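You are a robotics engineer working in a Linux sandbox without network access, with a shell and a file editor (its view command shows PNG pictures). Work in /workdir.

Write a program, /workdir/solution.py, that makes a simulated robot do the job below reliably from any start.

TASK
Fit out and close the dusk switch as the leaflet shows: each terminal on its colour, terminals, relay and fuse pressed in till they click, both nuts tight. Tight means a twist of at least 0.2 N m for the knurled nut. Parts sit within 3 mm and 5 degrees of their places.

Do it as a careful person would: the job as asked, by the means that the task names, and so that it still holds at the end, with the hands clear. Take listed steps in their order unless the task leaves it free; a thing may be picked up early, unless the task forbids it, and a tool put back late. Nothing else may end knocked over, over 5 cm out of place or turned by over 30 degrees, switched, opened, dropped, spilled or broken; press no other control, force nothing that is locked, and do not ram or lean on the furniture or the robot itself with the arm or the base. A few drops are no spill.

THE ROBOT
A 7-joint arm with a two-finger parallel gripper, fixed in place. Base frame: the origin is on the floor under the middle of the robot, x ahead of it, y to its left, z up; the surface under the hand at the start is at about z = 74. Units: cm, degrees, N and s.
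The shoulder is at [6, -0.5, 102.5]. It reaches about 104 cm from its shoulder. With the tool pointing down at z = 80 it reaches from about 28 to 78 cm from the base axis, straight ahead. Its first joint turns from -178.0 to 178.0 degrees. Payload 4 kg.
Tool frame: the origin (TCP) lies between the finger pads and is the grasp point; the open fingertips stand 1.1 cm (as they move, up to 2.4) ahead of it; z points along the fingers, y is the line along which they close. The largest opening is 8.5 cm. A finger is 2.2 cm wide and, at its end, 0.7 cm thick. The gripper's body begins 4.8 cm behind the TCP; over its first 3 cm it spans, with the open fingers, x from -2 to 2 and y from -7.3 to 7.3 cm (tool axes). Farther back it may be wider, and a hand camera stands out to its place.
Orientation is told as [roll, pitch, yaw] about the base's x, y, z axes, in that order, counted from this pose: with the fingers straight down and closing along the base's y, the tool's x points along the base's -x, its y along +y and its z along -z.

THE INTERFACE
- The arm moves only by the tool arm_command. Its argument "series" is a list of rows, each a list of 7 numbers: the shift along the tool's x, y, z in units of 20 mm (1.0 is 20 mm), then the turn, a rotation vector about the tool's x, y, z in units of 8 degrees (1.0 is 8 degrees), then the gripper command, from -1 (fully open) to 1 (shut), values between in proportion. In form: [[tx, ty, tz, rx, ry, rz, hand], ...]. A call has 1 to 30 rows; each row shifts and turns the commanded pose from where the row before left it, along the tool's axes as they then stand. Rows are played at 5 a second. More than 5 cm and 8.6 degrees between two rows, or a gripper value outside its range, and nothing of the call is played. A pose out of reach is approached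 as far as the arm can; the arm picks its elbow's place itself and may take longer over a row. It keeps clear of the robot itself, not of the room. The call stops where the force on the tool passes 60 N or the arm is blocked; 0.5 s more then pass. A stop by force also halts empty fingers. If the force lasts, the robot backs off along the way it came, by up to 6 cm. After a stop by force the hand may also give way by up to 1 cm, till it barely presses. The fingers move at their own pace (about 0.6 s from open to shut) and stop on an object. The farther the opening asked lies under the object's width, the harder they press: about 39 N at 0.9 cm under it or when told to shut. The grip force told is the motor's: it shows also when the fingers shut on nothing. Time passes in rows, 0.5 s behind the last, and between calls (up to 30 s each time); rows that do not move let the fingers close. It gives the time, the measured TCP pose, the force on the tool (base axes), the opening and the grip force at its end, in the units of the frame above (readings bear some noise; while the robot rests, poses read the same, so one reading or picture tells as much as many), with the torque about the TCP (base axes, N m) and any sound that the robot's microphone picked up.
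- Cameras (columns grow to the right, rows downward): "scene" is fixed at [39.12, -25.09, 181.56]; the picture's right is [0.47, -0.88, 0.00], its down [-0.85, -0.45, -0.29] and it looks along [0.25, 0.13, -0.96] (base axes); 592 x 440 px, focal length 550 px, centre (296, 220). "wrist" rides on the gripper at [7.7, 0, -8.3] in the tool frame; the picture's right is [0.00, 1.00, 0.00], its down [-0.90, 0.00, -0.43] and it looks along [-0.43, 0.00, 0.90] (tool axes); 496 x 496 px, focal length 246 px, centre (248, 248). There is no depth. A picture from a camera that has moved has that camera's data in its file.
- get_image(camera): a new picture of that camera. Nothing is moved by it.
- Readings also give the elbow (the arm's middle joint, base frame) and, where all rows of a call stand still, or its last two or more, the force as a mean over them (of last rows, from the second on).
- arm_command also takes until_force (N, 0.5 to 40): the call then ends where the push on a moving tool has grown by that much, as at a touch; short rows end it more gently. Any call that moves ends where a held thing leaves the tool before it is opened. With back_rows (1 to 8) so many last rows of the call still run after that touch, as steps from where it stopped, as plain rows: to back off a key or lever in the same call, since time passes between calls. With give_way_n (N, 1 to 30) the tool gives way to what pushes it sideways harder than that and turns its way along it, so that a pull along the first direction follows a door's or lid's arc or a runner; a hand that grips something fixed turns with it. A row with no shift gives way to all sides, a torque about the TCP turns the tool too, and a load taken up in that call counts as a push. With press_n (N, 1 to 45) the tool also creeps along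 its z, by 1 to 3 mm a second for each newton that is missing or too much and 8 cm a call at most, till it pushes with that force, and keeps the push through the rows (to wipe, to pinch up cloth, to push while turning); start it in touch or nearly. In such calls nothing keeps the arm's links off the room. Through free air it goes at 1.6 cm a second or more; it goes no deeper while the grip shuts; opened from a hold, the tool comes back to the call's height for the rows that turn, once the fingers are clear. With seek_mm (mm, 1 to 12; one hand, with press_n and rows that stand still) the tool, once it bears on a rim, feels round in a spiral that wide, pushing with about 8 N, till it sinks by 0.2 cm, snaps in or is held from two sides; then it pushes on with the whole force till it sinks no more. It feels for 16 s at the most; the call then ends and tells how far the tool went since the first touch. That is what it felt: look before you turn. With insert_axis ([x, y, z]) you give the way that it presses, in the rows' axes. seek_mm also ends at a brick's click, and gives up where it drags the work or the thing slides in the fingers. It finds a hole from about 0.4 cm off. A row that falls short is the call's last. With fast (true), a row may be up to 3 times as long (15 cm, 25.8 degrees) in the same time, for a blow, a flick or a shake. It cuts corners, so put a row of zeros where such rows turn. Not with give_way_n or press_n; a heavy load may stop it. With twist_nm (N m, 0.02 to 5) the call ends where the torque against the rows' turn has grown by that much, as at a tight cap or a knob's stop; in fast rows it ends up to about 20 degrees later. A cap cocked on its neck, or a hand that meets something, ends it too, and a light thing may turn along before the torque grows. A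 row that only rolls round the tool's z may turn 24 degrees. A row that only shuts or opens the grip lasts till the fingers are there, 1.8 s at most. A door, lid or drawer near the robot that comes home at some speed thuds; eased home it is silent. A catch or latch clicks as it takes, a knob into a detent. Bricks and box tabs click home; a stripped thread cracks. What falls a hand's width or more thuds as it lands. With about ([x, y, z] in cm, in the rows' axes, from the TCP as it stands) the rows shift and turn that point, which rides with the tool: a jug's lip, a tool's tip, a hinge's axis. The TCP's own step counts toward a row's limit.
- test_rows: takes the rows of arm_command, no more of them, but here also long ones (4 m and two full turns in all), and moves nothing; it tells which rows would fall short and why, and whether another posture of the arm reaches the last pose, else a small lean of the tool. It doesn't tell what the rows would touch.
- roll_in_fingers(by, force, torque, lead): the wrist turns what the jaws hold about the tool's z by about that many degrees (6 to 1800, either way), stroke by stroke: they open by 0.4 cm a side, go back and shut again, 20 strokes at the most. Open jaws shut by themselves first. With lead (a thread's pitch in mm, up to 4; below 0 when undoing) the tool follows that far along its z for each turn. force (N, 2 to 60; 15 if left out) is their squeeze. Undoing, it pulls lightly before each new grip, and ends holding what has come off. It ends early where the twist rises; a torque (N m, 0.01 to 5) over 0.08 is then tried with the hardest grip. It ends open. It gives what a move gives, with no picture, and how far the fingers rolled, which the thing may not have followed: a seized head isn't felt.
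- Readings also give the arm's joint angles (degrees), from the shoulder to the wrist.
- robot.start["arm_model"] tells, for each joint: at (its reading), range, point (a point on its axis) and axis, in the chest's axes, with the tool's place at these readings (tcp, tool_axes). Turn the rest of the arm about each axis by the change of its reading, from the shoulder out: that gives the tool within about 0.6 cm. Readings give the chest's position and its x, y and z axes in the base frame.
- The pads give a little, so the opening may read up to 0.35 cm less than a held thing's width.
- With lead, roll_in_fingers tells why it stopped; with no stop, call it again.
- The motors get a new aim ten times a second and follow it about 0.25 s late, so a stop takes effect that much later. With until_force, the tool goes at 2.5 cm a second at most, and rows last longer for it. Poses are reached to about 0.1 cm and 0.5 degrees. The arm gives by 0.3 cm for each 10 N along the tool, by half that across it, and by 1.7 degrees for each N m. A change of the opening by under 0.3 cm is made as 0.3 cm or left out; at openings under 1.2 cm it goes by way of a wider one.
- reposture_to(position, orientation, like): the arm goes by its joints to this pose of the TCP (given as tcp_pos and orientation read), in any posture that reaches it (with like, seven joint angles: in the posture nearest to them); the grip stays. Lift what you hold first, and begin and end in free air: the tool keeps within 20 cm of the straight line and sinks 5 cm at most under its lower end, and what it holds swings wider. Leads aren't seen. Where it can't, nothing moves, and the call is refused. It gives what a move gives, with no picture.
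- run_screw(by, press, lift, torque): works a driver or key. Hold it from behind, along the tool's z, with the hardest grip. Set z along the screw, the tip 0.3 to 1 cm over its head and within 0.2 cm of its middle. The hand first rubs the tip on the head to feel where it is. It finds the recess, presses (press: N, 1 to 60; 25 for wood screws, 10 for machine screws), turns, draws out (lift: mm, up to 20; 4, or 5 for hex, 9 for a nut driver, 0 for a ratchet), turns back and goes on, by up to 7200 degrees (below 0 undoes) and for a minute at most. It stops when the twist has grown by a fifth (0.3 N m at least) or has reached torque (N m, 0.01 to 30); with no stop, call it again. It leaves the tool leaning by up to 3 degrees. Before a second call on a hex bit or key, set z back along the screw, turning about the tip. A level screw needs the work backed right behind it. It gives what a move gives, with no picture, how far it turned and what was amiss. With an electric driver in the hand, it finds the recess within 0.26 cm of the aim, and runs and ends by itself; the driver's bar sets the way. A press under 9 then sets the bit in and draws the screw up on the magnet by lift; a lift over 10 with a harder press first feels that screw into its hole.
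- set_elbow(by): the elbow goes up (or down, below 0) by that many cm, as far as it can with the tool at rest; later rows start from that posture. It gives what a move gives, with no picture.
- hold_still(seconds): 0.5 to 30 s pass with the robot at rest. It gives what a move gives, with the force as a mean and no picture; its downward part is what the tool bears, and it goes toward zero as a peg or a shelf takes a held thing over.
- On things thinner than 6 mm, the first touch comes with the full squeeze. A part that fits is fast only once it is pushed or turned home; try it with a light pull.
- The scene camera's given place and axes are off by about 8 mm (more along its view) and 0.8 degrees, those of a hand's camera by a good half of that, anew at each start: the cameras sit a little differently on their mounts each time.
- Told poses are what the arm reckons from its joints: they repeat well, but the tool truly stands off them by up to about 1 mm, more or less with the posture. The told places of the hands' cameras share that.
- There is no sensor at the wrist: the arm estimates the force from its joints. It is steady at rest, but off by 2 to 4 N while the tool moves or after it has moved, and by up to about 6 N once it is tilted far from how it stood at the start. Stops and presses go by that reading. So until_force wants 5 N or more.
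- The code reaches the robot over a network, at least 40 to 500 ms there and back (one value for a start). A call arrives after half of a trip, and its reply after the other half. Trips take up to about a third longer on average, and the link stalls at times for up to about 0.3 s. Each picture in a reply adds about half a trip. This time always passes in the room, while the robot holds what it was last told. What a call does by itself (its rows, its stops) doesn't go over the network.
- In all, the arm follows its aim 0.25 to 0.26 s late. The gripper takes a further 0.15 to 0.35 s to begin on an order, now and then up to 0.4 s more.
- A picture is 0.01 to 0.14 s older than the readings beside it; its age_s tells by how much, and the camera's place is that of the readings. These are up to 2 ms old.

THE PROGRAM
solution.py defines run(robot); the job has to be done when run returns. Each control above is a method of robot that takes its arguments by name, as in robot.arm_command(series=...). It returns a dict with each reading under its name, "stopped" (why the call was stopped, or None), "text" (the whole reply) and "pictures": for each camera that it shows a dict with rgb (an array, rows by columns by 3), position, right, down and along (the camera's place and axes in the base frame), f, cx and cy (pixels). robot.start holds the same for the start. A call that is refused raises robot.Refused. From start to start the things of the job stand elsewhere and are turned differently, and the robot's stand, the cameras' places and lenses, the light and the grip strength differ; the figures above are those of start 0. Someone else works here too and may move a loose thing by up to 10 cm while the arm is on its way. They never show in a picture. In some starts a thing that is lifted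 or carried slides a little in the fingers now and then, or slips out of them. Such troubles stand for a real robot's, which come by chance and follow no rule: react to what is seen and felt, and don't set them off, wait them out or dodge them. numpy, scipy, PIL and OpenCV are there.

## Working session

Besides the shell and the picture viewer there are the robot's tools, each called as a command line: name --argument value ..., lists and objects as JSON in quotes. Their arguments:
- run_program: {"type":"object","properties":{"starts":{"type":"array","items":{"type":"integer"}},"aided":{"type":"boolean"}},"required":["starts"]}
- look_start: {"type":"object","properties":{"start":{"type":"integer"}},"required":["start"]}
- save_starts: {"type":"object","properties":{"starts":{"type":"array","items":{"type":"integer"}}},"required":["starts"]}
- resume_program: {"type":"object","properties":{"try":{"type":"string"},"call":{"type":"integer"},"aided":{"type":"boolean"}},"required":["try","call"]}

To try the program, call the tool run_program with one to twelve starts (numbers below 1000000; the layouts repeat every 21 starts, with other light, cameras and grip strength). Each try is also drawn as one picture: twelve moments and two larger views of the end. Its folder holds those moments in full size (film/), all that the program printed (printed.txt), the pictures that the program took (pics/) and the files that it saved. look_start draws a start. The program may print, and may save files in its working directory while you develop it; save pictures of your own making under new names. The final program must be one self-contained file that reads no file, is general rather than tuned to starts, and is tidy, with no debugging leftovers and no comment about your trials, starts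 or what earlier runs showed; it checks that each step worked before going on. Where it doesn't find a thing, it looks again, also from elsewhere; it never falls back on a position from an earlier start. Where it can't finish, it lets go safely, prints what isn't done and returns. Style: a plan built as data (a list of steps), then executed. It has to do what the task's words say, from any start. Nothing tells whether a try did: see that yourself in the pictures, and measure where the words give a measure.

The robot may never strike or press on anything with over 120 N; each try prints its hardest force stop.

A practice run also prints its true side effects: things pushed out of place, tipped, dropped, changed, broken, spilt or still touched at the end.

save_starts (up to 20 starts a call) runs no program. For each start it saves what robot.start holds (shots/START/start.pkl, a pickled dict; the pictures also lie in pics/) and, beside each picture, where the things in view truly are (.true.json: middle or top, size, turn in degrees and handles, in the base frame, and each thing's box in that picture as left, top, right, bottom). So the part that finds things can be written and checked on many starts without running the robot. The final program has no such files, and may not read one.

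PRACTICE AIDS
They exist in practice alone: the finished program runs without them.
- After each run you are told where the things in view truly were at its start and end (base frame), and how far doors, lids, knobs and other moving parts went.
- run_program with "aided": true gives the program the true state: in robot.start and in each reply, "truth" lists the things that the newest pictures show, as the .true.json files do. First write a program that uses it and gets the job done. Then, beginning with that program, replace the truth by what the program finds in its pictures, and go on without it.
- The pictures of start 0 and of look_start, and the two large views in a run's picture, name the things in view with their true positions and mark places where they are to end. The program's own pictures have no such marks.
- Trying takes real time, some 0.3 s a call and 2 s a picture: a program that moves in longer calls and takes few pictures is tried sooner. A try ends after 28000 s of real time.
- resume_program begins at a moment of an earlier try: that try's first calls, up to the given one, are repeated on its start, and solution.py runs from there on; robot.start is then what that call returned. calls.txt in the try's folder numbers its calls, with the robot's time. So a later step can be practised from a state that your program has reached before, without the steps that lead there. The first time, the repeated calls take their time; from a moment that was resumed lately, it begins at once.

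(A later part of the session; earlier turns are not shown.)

```bash
cd /workdir && ls src dev runs && wc -l src/*.py && cat src/00_head.py src/a_geom.py src/b_shapes.py
```

```text
dev:
big.pkl
build.py
cal.pkl
cal.py
case.pkl
dimfit.py
env.py
f2.py
f3.py
f4.py
fitcase.py
lib0.py
mont.py
ortho.py
st.py
tbig.py
x_collect.py

runs:
002_start7
003_start7
004_start7
004_start8
005_start0
005_start5
006_start1
006_start12
006_start13
006_start16
006_start19
006_start3
006_start4
006_start6
006_start8
006_start9

src:
00_head.py
a_geom.py
b_shapes.py
c_vision.py
d_arm.py
e_find.py
   11 src/00_head.py
  147 src/a_geom.py
   94 src/b_shapes.py
  157 src/c_vision.py
  265 src/d_arm.py
  187 src/e_find.py
  861 total
"""Fits out and closes the dusk switch: terminals, relay, fuse, grommets, lid and nuts, in the leaflet's order."""
import contextlib
import functools
import itertools
from dataclasses import dataclass

import cv2
import numpy as np
from scipy import ndimage
from scipy.spatial import ConvexHull
from scipy.spatial.transform import Rotation
# ----------------------------------------------------------------------------- geometry
X, Y, Z = np.eye(3)
TABLE = 74.0


def unit(v):
    return np.asarray(v, float) / np.linalg.norm(v)


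def pose(R=None, t=(0, 0, 0)):
    T = np.eye(4)
    if R is not None:
        T[:3, :3] = R
    T[:3, 3] = t
    return T


def shift(*t):
    return pose(None, np.ravel(t))


def turn(axis, degrees):
    return pose(Rotation.from_rotvec(np.asarray(axis) * np.radians(degrees)).as_matrix())


def flat_pose(x, y, z, yaw):
    return shift(x, y, z) @ turn(Z, yaw)


def inv(T):
    return pose(T[:3, :3].T, -T[:3, :3].T @ T[:3, 3])


def apply(T, points):
    return np.asarray(points, float) @ T[:3, :3].T + T[:3, 3]


def nudge(T, d):
    """T shifted by d[:3] and turned about its own origin by the rotation vector d[3:] (outer axes)."""
    return pose(Rotation.from_rotvec(d[3:]).as_matrix() @ T[:3, :3], T[:3, 3] + d[:3])


def gap(A, B):
    """Distance (cm) and angle (degrees) between two poses."""
    cosine = (np.trace(A[:3, :3].T @ B[:3, :3]) - 1) / 2
    return np.linalg.norm(A[:3, 3] - B[:3, 3]), np.degrees(np.arccos(np.clip(cosine, -1, 1)))


def heading(v):
    return np.degrees(np.arctan2(v[1], v[0]))


def lean(T):
    """Degrees between a pose's z axis and the vertical."""
    return np.degrees(np.arccos(np.clip(T[2, 2], -1, 1)))


def box(x0, x1, y0, y1, z0, z1):
    lo, hi = np.sort([[x0, y0, z0], [x1, y1, z1]], axis=0)
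    return np.r_[(lo + hi) / 2, (hi - lo) / 2, 0]


def block(x, y, wx, wy, z0, z1):
    return box(x - wx / 2, x + wx / 2, y - wy / 2, y + wy / 2, z0, z1)


def rod(x, y, radius, z0, z1):
    return np.r_[x, y, (z0 + z1) / 2, radius, radius, (z1 - z0) / 2, 1]


def loop(points):
    points = np.asarray(points, float)
    return np.stack([points, np.roll(points, -1, 0)], 1)


def rectangle(x, y, wx, wy, z):
    return loop([(x + i * wx / 2, y + j * wy / 2, z) for i, j in ((-1, -1), (1, -1), (1, 1), (-1, 1))])


def circle(x, y, radius, z):
    a = np.linspace(0, 2 * np.pi, 24, endpoint=False)
    return loop(np.c_[x + radius * np.cos(a), y + radius * np.sin(a), np.full(24, z)])


def outline(solid):
    """The edges of a box or the two rims of a rod."""
    x, y, z, hx, hy, hz, is_rod = solid
    if is_rod:
        return np.r_[circle(x, y, hx, z - hz), circle(x, y, hx, z + hz)]
    low, high = (rectangle(x, y, 2 * hx, 2 * hy, z + s * hz) for s in (-1, 1))
    return np.r_[low, high, np.stack([low[:, 0], high[:, 0]], 1)]


class Shape:
    """A rigid thing: boxes and upright rods that fill it, and the edges that a camera can see on it."""

    def __init__(self, solids, edges=None, marks=(), spacing=0.15):
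        self.solids = np.array(solids)
        self.spacing = spacing
        self.edges = np.concatenate([*(map(outline, self.solids) if edges is None else edges), *marks])
        along = self.edges[:, 1] - self.edges[:, 0]
        lengths = np.linalg.norm(along, axis=1)
        counts = np.maximum(1, np.round(lengths / spacing - 1)).astype(int)
        self.owner = np.repeat(np.arange(len(counts)), counts)
        self.part = np.concatenate([np.arange(1, n + 1) / (n + 1) for n in counts])
        self.points = self.edges[self.owner, 0] + self.part[:, None] * along[self.owner]
        self.tangents = (along / lengths[:, None])[self.owner]
        self.corners = np.unique(np.concatenate([outline(s)[:, 0] for s in self.solids]), axis=0)
        self.low, self.high = self.corners.min(0), self.corners.max(0)

    def hides(self, eye, points, shrink=0.02):
        """Which points lie behind the shape as seen from the eye (all in the shape's frame)."""
        start = (eye - self.solids[:, :3])[None]
        ray = (points - eye)[:, None] + 1e-9
        half = self.solids[None, :, 3:6] - shrink
        a, b = (-half - start) / ray, (half - start) / ray
        near, far = np.minimum(a, b).max(2), np.maximum(a, b).min(2)
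        qa = (ray[..., :2] ** 2).sum(2)
        qb = (ray[..., :2] * start[..., :2]).sum(2)
        root = np.sqrt(np.maximum(qb ** 2 - qa * ((start[..., :2] ** 2).sum(2) - half[..., 0] ** 2), 0))
        is_rod = self.solids[:, 6] > 0
        near = np.where(is_rod, np.maximum(near, (-qb - root) / qa), near)
        far = np.where(is_rod, np.minimum(far, (-qb + root) / qa), far)
        return ((near < far) & (near < 1) & (far > 0)).any(1)

    def distance(self, points):
        """Distance of points from the shape, negative inside."""
        d = np.abs(points[:, None] - self.solids[None, :, :3])
        is_rod = self.solids[:, 6] > 0
        d[:, is_rod, 0] = np.hypot(d[:, is_rod, 0], d[:, is_rod, 1])
        d[:, is_rod, 1] = -1e3
        d -= self.solids[None, :, 3:6]
        return (np.linalg.norm(np.maximum(d, 0), axis=2) + np.minimum(d.max(2), 0)).min(1)

    def seen_from(self, eye):
        """Points and tangents of the edges in sight, with the contours of rods."""
        points, tangents = [self.points], [self.tangents]
        for x, y, z, r, _, hz, _ in self.solids[self.solids[:, 6] > 0]:
            away = np.hypot(eye[0] - x, eye[1] - y)
            heights = z + np.arange(self.spacing - hz, hz - self.spacing / 2, self.spacing)
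            for side in (-1, 1) if away > 2 * r else ():
                a = np.arctan2(eye[1] - y, eye[0] - x) + side * np.arccos(r / away)
                points.append(np.outer(heights, Z) + [x + r * np.cos(a), y + r * np.sin(a), 0])
                tangents.append(np.tile(Z, (len(heights), 1)))
        points, tangents = np.concatenate(points), np.concatenate(tangents)
        keep = ~self.hides(eye, points)
        return points[keep], tangents[keep]
# ----------------------------------------------------------------------------- the things of the job
BAYS_X = (-0.4, -2.1, -3.8)
STUD_Y, STUD_TOP = 5.6, 8.1
FLOOR, BAY_TOP, SOCKET_TOP, NOTCH_FOOT, WALL_TOP = 1.6, 2.5, 2.8, 2.4, 4.0
RELAY_XY, FUSE_XY, NOTCH_X = (3.0, 1.5), (3.0, -2.2), 6.8
BOARD_TOP, POCKET_TOP = 0.87, 2.0
FUSE_POCKET_XY = (4.5, 5.0)


def case_shape():
    solids = [block(0, 0, 17, 13.6, 0, 0.95), block(0, 0, 14, 9, 0, FLOOR),
              block(*RELAY_XY, 3.24, 2.64, 0, SOCKET_TOP), block(*FUSE_XY, 3.24, 1.44, 0, SOCKET_TOP)]
    edges = [rectangle(0, 0, 17.03, 13.58, 0.95), rectangle(BAYS_X[1], 0, 5.24, 3.25, BAY_TOP),
             rectangle(*RELAY_XY, 3.25, 2.64, SOCKET_TOP), rectangle(*FUSE_XY, 3.24, 1.44, SOCKET_TOP),
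             rectangle(RELAY_XY[0], RELAY_XY[1] + 0.6, 0.55, 0.15, SOCKET_TOP)]
    for x in BAYS_X:
        edges += [rectangle(x, 0, 1.2, 2.6, BAY_TOP), rectangle(x, 0, 1.2, 5.58, FLOOR + 0.01)]
    for s in (-1, 1):
        rim = [(-7, 4.5), (7, 4.5), (7, 0.8), (6.6, 0.8), (6.6, 4.1), (-6.6, 4.1), (-6.6, 0.8), (-7, 0.8)]
        solids += [block(0, 4.3 * s, 14, 0.4, 0, WALL_TOP), block(NOTCH_X * s, 0, 0.4, 9, 0, NOTCH_FOOT),
                   block(NOTCH_X * s, 2.65, 0.4, 3.7, 0, WALL_TOP), block(NOTCH_X * s, -2.65, 0.4, 3.7, 0, WALL_TOP),
                   rod(0, STUD_Y * s, 0.72, 0, 5.92), rod(0, STUD_Y * s, 0.25, 5.92, STUD_TOP),
                   block(BAYS_X[1], 1.47 * s, 5.2, 0.26, 0, BAY_TOP),
                   block(BAYS_X[1] + 2.47 * s, 0, 0.26, 3.2, 0, BAY_TOP),
                   block(BAYS_X[1] + 0.85 * s, 0, 0.42, 3.2, 0, BAY_TOP)]
        edges += [loop([(x, y * s, WALL_TOP) for x, y in rim]), rectangle(NOTCH_X * s, 0, 0.4, 1.6, NOTCH_FOOT),
                  circle(0, STUD_Y * s, 0.72, 5.92),
                  rectangle(RELAY_XY[0] + 0.7 * s, RELAY_XY[1] - 0.3, 0.15, 0.55, SOCKET_TOP),
                  rectangle(FUSE_XY[0] + 0.8 * s, FUSE_XY[1], 0.85, 0.15, SOCKET_TOP)]
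    return Shape(solids, edges, spacing=0.25)


def lid_shape():
    body, collar = block(0, 0, 14, 9, 0, 2.8), rod(0, 0, 1.45, 2.8, 4.4)
    ears = [rod(0, s * STUD_Y, 1.15, 1.95, 2.75) for s in (-1, 1)]
    rims = [circle(0, s * STUD_Y, r, 2.75) for s in (-1, 1) for r in (1.15, 0.34)]
    return Shape([body, collar, *ears, rod(0, 0, 0.9, 4.4, 5.4)], [outline(body), outline(collar), *rims], spacing=0.25)


def board_shape(pockets):
    solids = [block(0, 0, 22, 28, 0, BOARD_TOP)]
    edges = [rectangle(0, 0, 22, 28, BOARD_TOP)]
    for x, y, (wide, long), (hole_wide, hole_long) in pockets:
        for s in (-1, 1):
            solids += [box(x + s * hole_wide / 2, x + s * wide / 2, y - long / 2, y + long / 2, 0, POCKET_TOP),
                       box(x - wide / 2, x + wide / 2, y + s * hole_long / 2, y + s * long / 2, 0, POCKET_TOP)]
        edges += [outline(block(x, y, wide, long, BOARD_TOP, POCKET_TOP)), rectangle(x, y, hole_wide, hole_long, POCKET_TOP)]
    return Shape(solids, edges, spacing=0.3)


def grommet_shape():
    waist = [(0.27, 0.77), (0.27, 1.2), (0.64, 1.2), (0.64, -1.2), (0.27, -1.2), (0.27, -0.77)]
    profile = waist + [(-x, -y) for x, y in waist]
    low, high = (loop([(x, y, z) for x, y in profile]) for z in (-1, 1))
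    return Shape([block(0, 0, 0.54, 1.54, -1, 1), box(0.27, 0.64, -1.2, 1.2, -1, 1), box(-0.64, -0.27, -1.2, 1.2, -1, 1)],
                 [low, high, np.stack([low[:, 0], high[:, 0]], 1)])


CASE = case_shape()
LID = lid_shape()
CLOSING_BOARD = board_shape([])
ELECTRICS_BOARD = board_shape([(x, -5.7, (2.7, 4.1), (1.3, 2.7)) for x in (-5.7, 0, 5.7)] +
                              [(-4, 5, (3.3, 3.1), (1.8, 1.6)), (*FUSE_POCKET_XY, (4.1, 1.8), (2.5, 0.25))])
LEAFLET_SHEET = np.array([(-21, -9.55, 0.1), (21, -9.55, 0.1), (21, 5.7, 26.4), (-21, 5.7, 26.4)])
LEAFLET = Shape([box(-21, 21, -9.65 + 0.577 * z, 9.7, z, z + 1.5) for z in np.arange(0, 26, 1.5)],
                [loop(LEAFLET_SHEET)], spacing=0.5)
TERMINAL = Shape([block(0, 0, 1.2, 2.6, -1.5, 1.5)])
RELAY = Shape([block(0, 0, 2.6, 2.2, -1.35, 1.35), block(0, 0.6, 0.6, 0.12, -2.45, -1.35),
               *(block(x, -0.3, 0.12, 0.6, -2.45, -1.35) for x in (-0.7, 0.7))])
FUSE = Shape([block(0, 0, 2.9, 0.9, -1.05, 1.05), *(block(x, 0, 0.8, 0.12, -2.15, -1.05) for x in (-0.8, 0.8))])
GROMMET = grommet_shape()
NUT = Shape([rod(0, 0, 1.3, -0.5, 0.5), rod(0, 0, 0.75, -1.0, -0.5)], marks=[circle(0, 0, 0.32, z) for z in (0.5, -1.0)])


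def fingertip(opening):
    """How far the fingertips stand ahead of the TCP."""
    return np.sqrt(5.75 ** 2 - (opening / 2 - 0.55) ** 2) - 3.3


def finger_solids(opening):
    tip, h = fingertip(opening), opening / 2
    return [box(-wide, wide, s * (h + inner), s * (h + outer), tip - back, tip - front) for s in (-1, 1)
            for wide, inner, outer, front, back in
            ((1.1, 0, 0.72, 0, 3.75), (0.8, 0.7, 1.35, 0.9, 3.75), (1.4, 0.1, 2.6, 3.75, 5.8))]


@functools.cache
def hand_shape(opening):
    """The hand, its camera and the wrist in the tool frame; all but the fingers with some room to spare."""
    tip = fingertip(opening)
    return Shape(finger_solids(opening) + [
        block(0, 0, 4.2, opening + 7.4, tip - 7.5, tip - 4.4), block(0, 0, 4.6, 14.8, -9.5, -4.6),
        rod(0, 0, 4.6, -14, -7.6), rod(0, 0, 5.2, -36, -14), box(4, 10.6, -2.8, 2.8, -13, -6.9),
        box(0, 8.5, -5.2, 5.2, -20, -13)], spacing=0.5)
```

```bash
cd /workdir && cat src/c_vision.py src/d_arm.py
```

```text
# ----------------------------------------------------------------------------- pictures and edge fitting
FLAT = (3, 3, 0, 0, 0, 0.5)
FREE = (1, 1, 1, 0.5, 0.5, 0.5)

# Conditions on log(red / green), log(green / blue) and log(brightness) that all have to be positive.
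TINTS = {
    'red': lambda a, b, v: [(a - 0.6 * b - 0.25) / 0.1],
    'yellow': lambda a, b, v: [np.maximum((b - 0.54) / 0.1, np.minimum((v - 0.62) / 0.1, 0.3)), (b - 1.2 * a + 0.1) / 0.1],
    'green': lambda a, b, v: [(-a - 0.04) / 0.06, (b + 0.02) / 0.06],
    'blue': lambda a, b, v: [(-b - 0.1) / 0.05, (-a - 0.04) / 0.06],
    'black': lambda a, b, v: [(0.16 - a - b - 0.05 * np.minimum(v + 1, 0)) / 0.07, (0.1 - v) / 0.3,
                              (a + 0.17) / 0.06, (b + 0.17) / 0.06],
    'pale': lambda a, b, v: [(0.18 - a - b) / 0.08, (v + 0.3) / 0.3, (a + b + 0.25) / 0.08],
    'board': lambda a, b, v: [(b - 0.23) / 0.04, (v + 0.4) / 0.3],
}


@dataclass
class Thing:
    name: str
    shape: Shape
    pose: np.ndarray


class Camera:
    """What is learnt about the hand camera: its true seat against the told one, and its colour cast."""

    def __init__(self):
        self.seat = np.eye(4)
        self.grey = np.full(3, 128.0)

    def balance(self, view, table_points):
        """Takes the colour of a neutral grey from the wood of the table."""
        pixels = view.pixels(table_points)
        self.grey = np.median(sample(view.rgb, pixels[view.shows(pixels)][None])[0], axis=0) * (0.87, 1, 1.2)


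class View:
    """One picture of the hand camera."""

    def __init__(self, picture, camera, tool, opening):
        axes = np.array([picture['right'], picture['down'], picture['along']], float).T
        self.told = pose(Rotation.from_matrix(axes).as_matrix(), picture['position'])
        self.camera, self.tool = camera, tool
        self.f, self.centre = picture['f'], np.array([picture['cx'], picture['cy']]) - 0.5
        self.rgb = cv2.GaussianBlur(picture['rgb'].astype(np.float32), (0, 0), 0.6)
        self.tints = {}
        self.free = np.zeros(self.rgb.shape[:2], np.uint8)
        self.free[3:int(self.centre[1] + 0.34 * self.f), 3:-3] = 1
        for solid in finger_solids(opening):
            grown = solid + [0, 0, 0, 0.1, 0.1, 0.1, 0]
            corners = self.pixels(apply(tool, outline(grown).reshape(-1, 3)))
            cv2.fillConvexPoly(self.free, cv2.convexHull(np.round(corners).astype(np.int32)), 0)

    @property
    def pose(self):
        return self.told @ self.camera.seat

    @property
    def eye(self):
        return self.pose[:3, 3]

    def pixels(self, points):
        P = apply(inv(self.pose), points)
        return P[..., :2] / np.maximum(P[..., 2:], 0.1) * self.f + self.centre

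    def shows(self, pixels):
        u, v = np.moveaxis(np.clip(np.round(pixels), 0, np.array(self.free.shape[::-1]) - 1).astype(int), -1, 0)
        return self.free[v, u] > 0

    def tint(self, colour):
        """How surely each pixel has that colour, from -1 to 1; 0 where the hand hides it."""
        key = (colour, *self.camera.grey)
        if key not in self.tints:
            r, g, b = np.moveaxis(np.log(self.rgb / self.camera.grey + 0.04), 2, 0)
            sure = np.clip(np.min(TINTS[colour](r - g, g - b, g), axis=0), -1, 1)
            self.tints[key] = (sure * self.free).astype(np.float32)
        return self.tints[key]

    def find_edges(self, pixels, normals, reach):
        """Offset along each normal to the most likely colour edge, and that edge's contrast."""
        steps = np.arange(-reach - 1, reach + 1.01, 0.5)
        lines = pixels[:, None] + steps[None, :, None] * normals[:, None]
        across = normals[:, None, ::-1] * [-1, 1]
        profile = sum(sample(self.rgb, lines + k * across, cv2.INTER_CUBIC) for k in (-1, 0, 1)) / 3
        slope = np.linalg.norm(profile[:, 2:] - profile[:, :-2], axis=2)
        before, here, after = slope[:, :-2], slope[:, 1:-1], slope[:, 2:]
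        merit = here * (here >= after) * (here > before) * np.exp(-1.5 * (steps[2:-2] / reach) ** 2)
        at = np.arange(len(merit)), merit.argmax(1)
        fine = 0.25 * (before[at] - after[at]) / np.minimum(before[at] - 2 * here[at] + after[at], -1e-6)
        return steps[2:-2][at[1]] + np.clip(fine, -0.5, 0.5), here[at] * (merit[at] > 0)


def sample(image, pixels, method=cv2.INTER_LINEAR):
    """Image values at pixels given as an array of rows by columns by 2."""
    return cv2.remap(image, pixels.astype(np.float32), None, method, borderMode=cv2.BORDER_REPLICATE)


def in_sight(view, points, blockers):
    seen = view.shows(view.pixels(points))
    for thing in blockers:
        back = inv(thing.pose)
        seen[seen] = ~thing.shape.hides(apply(back, view.eye), apply(back, points[seen]))
    return seen


def match_edges(shape, T, view, reach, blockers):
    """The shape's edge points in sight, their normals in the picture, offsets to picture edges and contrasts."""
    points, tangents = shape.seen_from(apply(inv(T), view.eye))
    points, tangents = apply(T, points), tangents @ T[:3, :3].T
    pixels = view.pixels(points)
    along = view.pixels(points + 0.1 * tangents) - pixels
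    length = np.linalg.norm(along, axis=1)
    keep = in_sight(view, points, blockers) & (length > 0.25 * length.max(initial=0))
    if not keep.any():
        return np.zeros((0, 3)), np.zeros((0, 2)), np.zeros(0), np.zeros(0)
    normals = along[keep, ::-1] * [-1, 1] / length[keep, None]
    return points[keep], normals, *view.find_edges(pixels[keep], normals, reach)


def edge_support(shape, T, views, blockers=()):
    """The share of the shape's edges in sight that the pictures bear out (0 to 1)."""
    matches = [match_edges(shape, T, view, 2, blockers) for view in views]
    offsets, contrasts = (np.concatenate([m[k] for m in matches]) for k in (2, 3))
    return float((np.exp(-offsets ** 2) * np.clip((contrasts - 2) / 6, 0, 1)).sum() / max(len(offsets), 30))


def fit_edges(shape, T, views, freedom, reaches=(4, 3, 2, 2, 1.5), blockers=(), axes=np.eye(3), calibrate=False):
    """Moves the pose till the shape's edges lie on those of the pictures.

    freedom is the expected error of the pose along and about the given axes (cm, radians); with calibrate the
    camera's seat is fitted as well.
    """
    basis = np.kron(np.eye(2), axes) * freedom
    seat_basis = np.diag([1, 1, 1, 0.02, 0.02, 0.02]) * calibrate
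    total = np.zeros(12)
    for reach in reaches:
        rows, offsets, weights = [], [], []
        for view in views:
            points, normals, offset, contrast = match_edges(shape, T, view, reach, blockers)
            local = apply(inv(view.pose), points)
            pull = np.c_[normals, -(normals * local[:, :2]).sum(1) / local[:, 2]] * view.f / local[:, 2:]
            outer = pull @ view.pose[:3, :3].T
            rows.append(np.c_[np.c_[outer, np.cross(points - T[:3, 3], outer)] @ basis,
                              -np.c_[pull, np.cross(local, pull)] @ seat_basis])
            offsets.append(offset)
            weights.append(np.clip((contrast - 3) / 25, 0, 1))
        J, offsets, weights = map(np.concatenate, (rows, offsets, weights))
        step = np.zeros(12)
        for scale in (reach, reach / 2, reach / 4, reach / 4):
            w = weights / (1 + ((offsets - J @ step) / scale) ** 2) / reach
            step = np.linalg.solve((J.T * w) @ J + np.eye(12), (J.T * w) @ offsets - total)
        total += step
        T = nudge(T, basis @ step[:6])
        if calibrate:
            views[0].camera.seat = views[0].camera.seat @ nudge(np.eye(4), seat_basis @ step[6:])
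    return T
# ----------------------------------------------------------------------------- the arm
DOWN = turn(Y, 180)
CAMERA_IN_TOOL = shift(7.69, 0, -8.29) @ turn(Y, -25.47) @ turn(Z, 90)
WIDE_OPEN = 8.5


class Trouble(Exception):
    """A step didn't work out; it may be tried again."""


def spin(axes, angles):
    """Rotation matrices about one axis by many angles (radians)."""
    return Rotation.from_rotvec(np.multiply.outer(angles, axes)).as_matrix()


class Kinematics:
    """The arm's joints, from the model that the robot tells."""

    def __init__(self, start):
        model = start['arm_model']
        chest = pose(np.array(start['chest axes']).T, start['chest position'])
        self.zero = np.array(model['at'])
        self.limits = np.array(model['range'])
        self.points = apply(chest, model['point'])
        self.axes = np.array([unit(chest[:3, :3] @ axis) for axis in model['axis']])
        self.tool = chest @ pose(Rotation.from_matrix(np.array(model['tool_axes']).T).as_matrix(), model['tcp'])
        self.shoulder = np.r_[self.points[0, :2], self.points[1, 2]]
        self.upper, self.fore, self.hand = 42.08, 31.43, 30.95

    def forward(self, q):
        """Tool poses, joint points and joint axes for rows of joint angles."""
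        T = np.tile(np.eye(4), (len(q), 1, 1))
        points, axes = [], []
        for point, axis, angles in zip(self.points, self.axes, np.radians(q - self.zero).T):
            points.append(T[:, :3, :3] @ point + T[:, :3, 3])
            axes.append(T[:, :3, :3] @ axis)
            step = np.tile(np.eye(4), (len(q), 1, 1))
            step[:, :3, :3] = spin(axis, angles)
            step[:, :3, 3] = point - step[:, :3, :3] @ point
            T = T @ step
        return T @ self.tool, np.stack(points, 1), np.stack(axes, 1)

    def postures(self, T):
        """Elbow-up postures for a tool pose, one for each swing of the elbow, and how awkward each is."""
        swing = np.radians(np.arange(-60, 61, 10))
        span = T[:3, 3] - self.hand * T[:3, 2] - self.shoulder
        far = np.linalg.norm(span)
        bend = (far ** 2 - self.upper ** 2 - self.fore ** 2) / (2 * self.upper * self.fore)
        if not -0.75 < bend < np.cos(np.radians(16)):
            return np.zeros((len(swing), 7)), np.full(len(swing), np.inf)
        ahead = span / far
        up = unit(Z - ahead[2] * ahead)
        along = (self.upper ** 2 - self.fore ** 2 + far ** 2) / (2 * far)
        elbow = ahead * along + np.sqrt(self.upper ** 2 - along ** 2) * (
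            np.outer(np.cos(swing), up) + np.outer(np.sin(swing), np.cross(ahead, up)))
        R, q = np.tile(np.eye(3), (len(swing), 1, 1)), []
        for sense, link in ((1, elbow), (-1, span - elbow), (-1, T[:3, 2])):
            d = np.einsum('nji,nj->ni', R, np.broadcast_to(link, elbow.shape))
            about, off = np.arctan2(d[:, 1], d[:, 0]), np.arctan2(np.hypot(d[:, 0], d[:, 1]), d[:, 2])
            R = R @ spin(Z, about) @ spin(Y, off)
            q += [sense * about, off]
        d = R.transpose(0, 2, 1) @ T[:3, 0]
        q = np.degrees(np.stack(q + [-np.arctan2(-d[:, 1], -d[:, 0])], 1))
        room = np.minimum(q - self.limits[:, 0], self.limits[:, 1] - q).min(1)
        cost = swing ** 2 + np.exp((12 - room) / 6) + np.exp((18 - q[:, 5]) / 6) + np.exp((bend - 0.95) / 0.04)
        cost += 0.5 * np.radians(q[:, 2]) ** 2 + 0.2 * np.radians(q[:, 4]) ** 2
        return q, np.where((room > 7) & (self.shoulder[2] + elbow[:, 2] > TABLE + 25), cost, np.inf)

    def effort(self, *poses):
        """How awkward it is to pass these poses in one posture; infinite where that can't be done."""
        return self.passage(poses)[1].min()

    def passage(self, poses):
        q, cost = self.postures(poses[0])
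        for T in poses[1:]:
            other, other_cost = self.postures(T)
            cost = np.where(np.abs(other - q).max(1) < 75, np.maximum(cost, other_cost), np.inf)
        return q, cost

    def exact(self, q, T):
        """The joint angles near q that put the tool at T."""
        for _ in range(5):
            (now,), (points,), (axes,) = self.forward(q[None])
            error = np.r_[(T[:3, 3] - now[:3, 3]) / 30, Rotation.from_matrix(T[:3, :3] @ now[:3, :3].T).as_rotvec()]
            J = np.r_[np.cross(axes, now[:3, 3] - points).T / 30, axes.T]
            q = q + np.degrees(J.T @ np.linalg.solve(J @ J.T + 1e-4 * np.eye(6), error))
        return q


class World:
    """Where the things stand, as far as they have been seen."""

    def __init__(self):
        self.things = {}

    def put(self, name, shape, T):
        self.things[name] = Thing(name, shape, T)

    def others(self, *names):
        return [thing for name, thing in self.things.items() if name not in names]

    def clearance(self, shape, T, ignore=(), enough=3.0):
        """The least distance of a shape from the table and the things, counted up to enough."""
        points, back = apply(T, np.r_[shape.points, shape.corners]), inv(T)
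        least = min(enough, points[:, 2].min() - TABLE)
        for thing in self.others(*ignore):
            if least < 0:
                break
            local = apply(inv(thing.pose), points)
            near = ((local > thing.shape.low - least) & (local < thing.shape.high + least)).all(1)
            least = thing.shape.distance(local[near]).min(initial=least)
            local = apply(back @ thing.pose, thing.shape.corners)
            near = ((local > shape.low - least) & (local < shape.high + least)).all(1)
            least = shape.distance(local[near]).min(initial=least)
        return least


class Arm:
    """Moves the tool and keeps the newest readings."""

    def __init__(self, robot, world):
        self.robot, self.world = robot, world
        self.kinematics = Kinematics(robot.start)
        self.camera = Camera()
        self.reading = robot.start
        self.asked = WIDE_OPEN
        self.load = None

    @property
    def tool(self):
        R = Rotation.from_euler('xyz', self.reading['orientation'], degrees=True).as_matrix()
        return pose(R, self.reading['tcp_pos']) @ DOWN

    @property
    def opening(self):
        return self.reading['gripper_width']

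    @property
    def force(self):
        return np.array(self.reading['wrist_force'])

    @property
    def joints(self):
        return np.array(self.reading['joint angles'])

    def call(self, control, **arguments):
        try:
            self.reading = getattr(self.robot, control)(**arguments)
        except self.robot.Refused as refusal:
            raise Trouble(f'{control} was refused: {refusal}') from refusal
        return self.reading

    def play(self, rows, **options):
        """Plays rows of six numbers (cm and degrees in the tool's axes) with the present grip."""
        grip = float(np.clip(1 - 2 * self.asked / WIDE_OPEN, -1, 1))
        series = [[float(v) for v in np.asarray(row) / (2, 2, 2, 8, 8, 8)] + [grip] for row in rows]
        return self.call('arm_command', series=series, **options)

    def rest(self, rows=2, **options):
        return self.play(np.zeros((rows, 6)), **options)

    def grip(self, opening):
        self.asked = float(np.clip(opening, 0, WIDE_OPEN))
        return self.rest(4)

    def line(self, T, step=2.5, **options):
        """Goes straight to a pose by steps of at most that many cm; tells whether it went without a stop."""
        now = self.tool
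        distance, angle = gap(now, T)
        count = int(np.clip(np.ceil(max(distance / step, angle / 5)), 1, 30))
        twist = Rotation.from_matrix(now[:3, :3].T @ T[:3, :3]).as_rotvec() / count
        stride = now[:3, :3].T @ (T[:3, 3] - now[:3, 3]) / count
        rows = [np.r_[Rotation.from_rotvec(-k * twist).apply(stride), np.degrees(twist)] for k in range(count)]
        return not self.play(rows, **options)['stopped']

    def settle(self, T, tolerance=0.06, step=2.5):
        """Goes straight to a pose in free air and corrects what the joints' friction leaves over."""
        for _ in range(4):
            if not self.line(T, step):
                raise Trouble(f"the arm stopped on its way: {self.reading['stopped']}")
            distance, angle = gap(self.tool, T)
            if distance < tolerance and angle < 0.5:
                break
        if distance > 0.3 or angle > 1.5:
            raise Trouble('the arm fell short of a pose')

    def clearance(self, T, opening=None, ignore=(), enough=3.0):
        """The room around the hand, and around what it holds, at a tool pose."""
        hand = hand_shape(round(self.opening if opening is None else opening, 1))
        room = self.world.clearance(hand, T, ignore, enough)
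        if self.load:
            room = self.world.clearance(self.load.shape, T @ self.load.pose, ignore, room)
        return room

    def sweep_is_clear(self, q0, q1):
        """Whether the even turn of all joints from one posture to another passes through free air."""
        count = int(np.abs(q1 - q0).max() / 6) + 4
        tools = self.kinematics.forward(np.linspace(q0, q1, count))[0]
        path = tools[:, :3, 3]
        if np.linalg.norm(path - np.linspace(path[0], path[-1], count), axis=1).max() > 16:
            return False
        if path[:, 2].min() < min(path[0, 2], path[-1, 2]) - 4:
            return False
        room = min(2.5, 0.8 * self.clearance(tools[0]), 0.8 * self.clearance(tools[-1]))
        return room > 0.4 and all(self.clearance(T, enough=room) >= room for T in tools[1:-1])

    def routes(self, q):
        """Chains of postures from the present one to q, the shortest first."""
        ends = []
        for posture in (self.joints, q):
            T = self.kinematics.forward(posture[None])[0][0]
            raised = [shift(0, 0, up) @ shift(-inward * unit(T[:3, 3] * (1, 1, 0))) @ T
                      for up, inward in ((7, 2), (14, 8))]
            ends.append([[]] + [[self.kinematics.exact(posture, R)] for R in raised if self.kinematics.effort(R) < np.inf])
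        homes = [np.array([np.clip((self.joints[0] + q[0]) / 2, -30, 30), 15, 0, 88, 0, 77, roll])
                 for roll in ((self.joints[6] + q[6]) / 2, 0)]
        for middle in ([], homes[:1], homes[1:]):
            for first, last in itertools.product(*ends):
                yield first + middle + last + [q]

    def travel(self, T, *onward):
        """Goes through free air to T, in a posture that also suits the poses that are to follow."""
        postures, costs = self.kinematics.passage((T, *onward))
        costs = costs + np.abs(postures - self.joints).max(1) / 400
        for k in np.argsort(costs)[:min(3, np.isfinite(costs).sum())]:
            for route in self.routes(self.kinematics.exact(postures[k], T)):
                if all(self.sweep_is_clear(a, b) for a, b in zip([self.joints] + route, route)):
                    for q in route:
                        self.reposture(q)
                    return
        raise Trouble('no free way for the arm')

    def reposture(self, q):
        T = self.kinematics.forward(q[None])[0][0]
        angles = Rotation.from_matrix((T @ DOWN)[:3, :3]).as_euler('xyz', degrees=True)
        self.call('reposture_to', position=T[:3, 3].tolist(), orientation=angles.tolist(), like=q.tolist())
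        if gap(self.tool, T)[0] > 1.5:
            raise Trouble(f"the arm didn't arrive: {self.reading['stopped']}")

    def picture(self):
        self.rest(1)
        picture = self.robot.get_image(camera='wrist')['pictures']['wrist']
        return View(picture, self.camera, self.tool, self.opening)

    def view_poses(self, point, bearing, slant, distance, rolls):
        """Tool poses from which the camera sees a point, slanted from the vertical towards a bearing."""
        towards = apply(turn(Z, bearing) @ turn(Y, slant), Z)
        eye = shift(point + distance * towards) @ turn(apply(turn(Z, bearing), Y), slant)
        aims = ((4, 0), (20, 0), (16, 22), (16, -22)) if distance < 30 else ((20, 0),)
        for roll, (pitch, side) in itertools.product(rolls, aims):
            yield eye @ turn(Z, roll) @ DOWN @ turn(Z, 90) @ turn(X, -pitch) @ turn(Y, side) @ inv(CAMERA_IN_TOOL)

    def look(self, point, bearing, slant, distance, rolls=range(0, 360, 20)):
        """A picture of a point from about that side, or None where the arm can't get there."""
        for slant, distance in ((slant, distance), (slant, distance + 3), (0.6 * slant, distance + 5)):
            options = []
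            for T in self.view_poses(np.asarray(point, float), bearing, slant, distance, rolls):
                cost = self.kinematics.effort(T) + gap(self.tool, T)[1] / 60 + (lean(T @ DOWN) / 30) ** 2
                options += [(cost, T)] if cost < np.inf else []
            for _, T in sorted(options, key=lambda option: option[0])[:25]:
                if self.clearance(T) > 2:
                    with contextlib.suppress(Trouble):
                        self.travel(T)
                        return self.picture()
        return None
```

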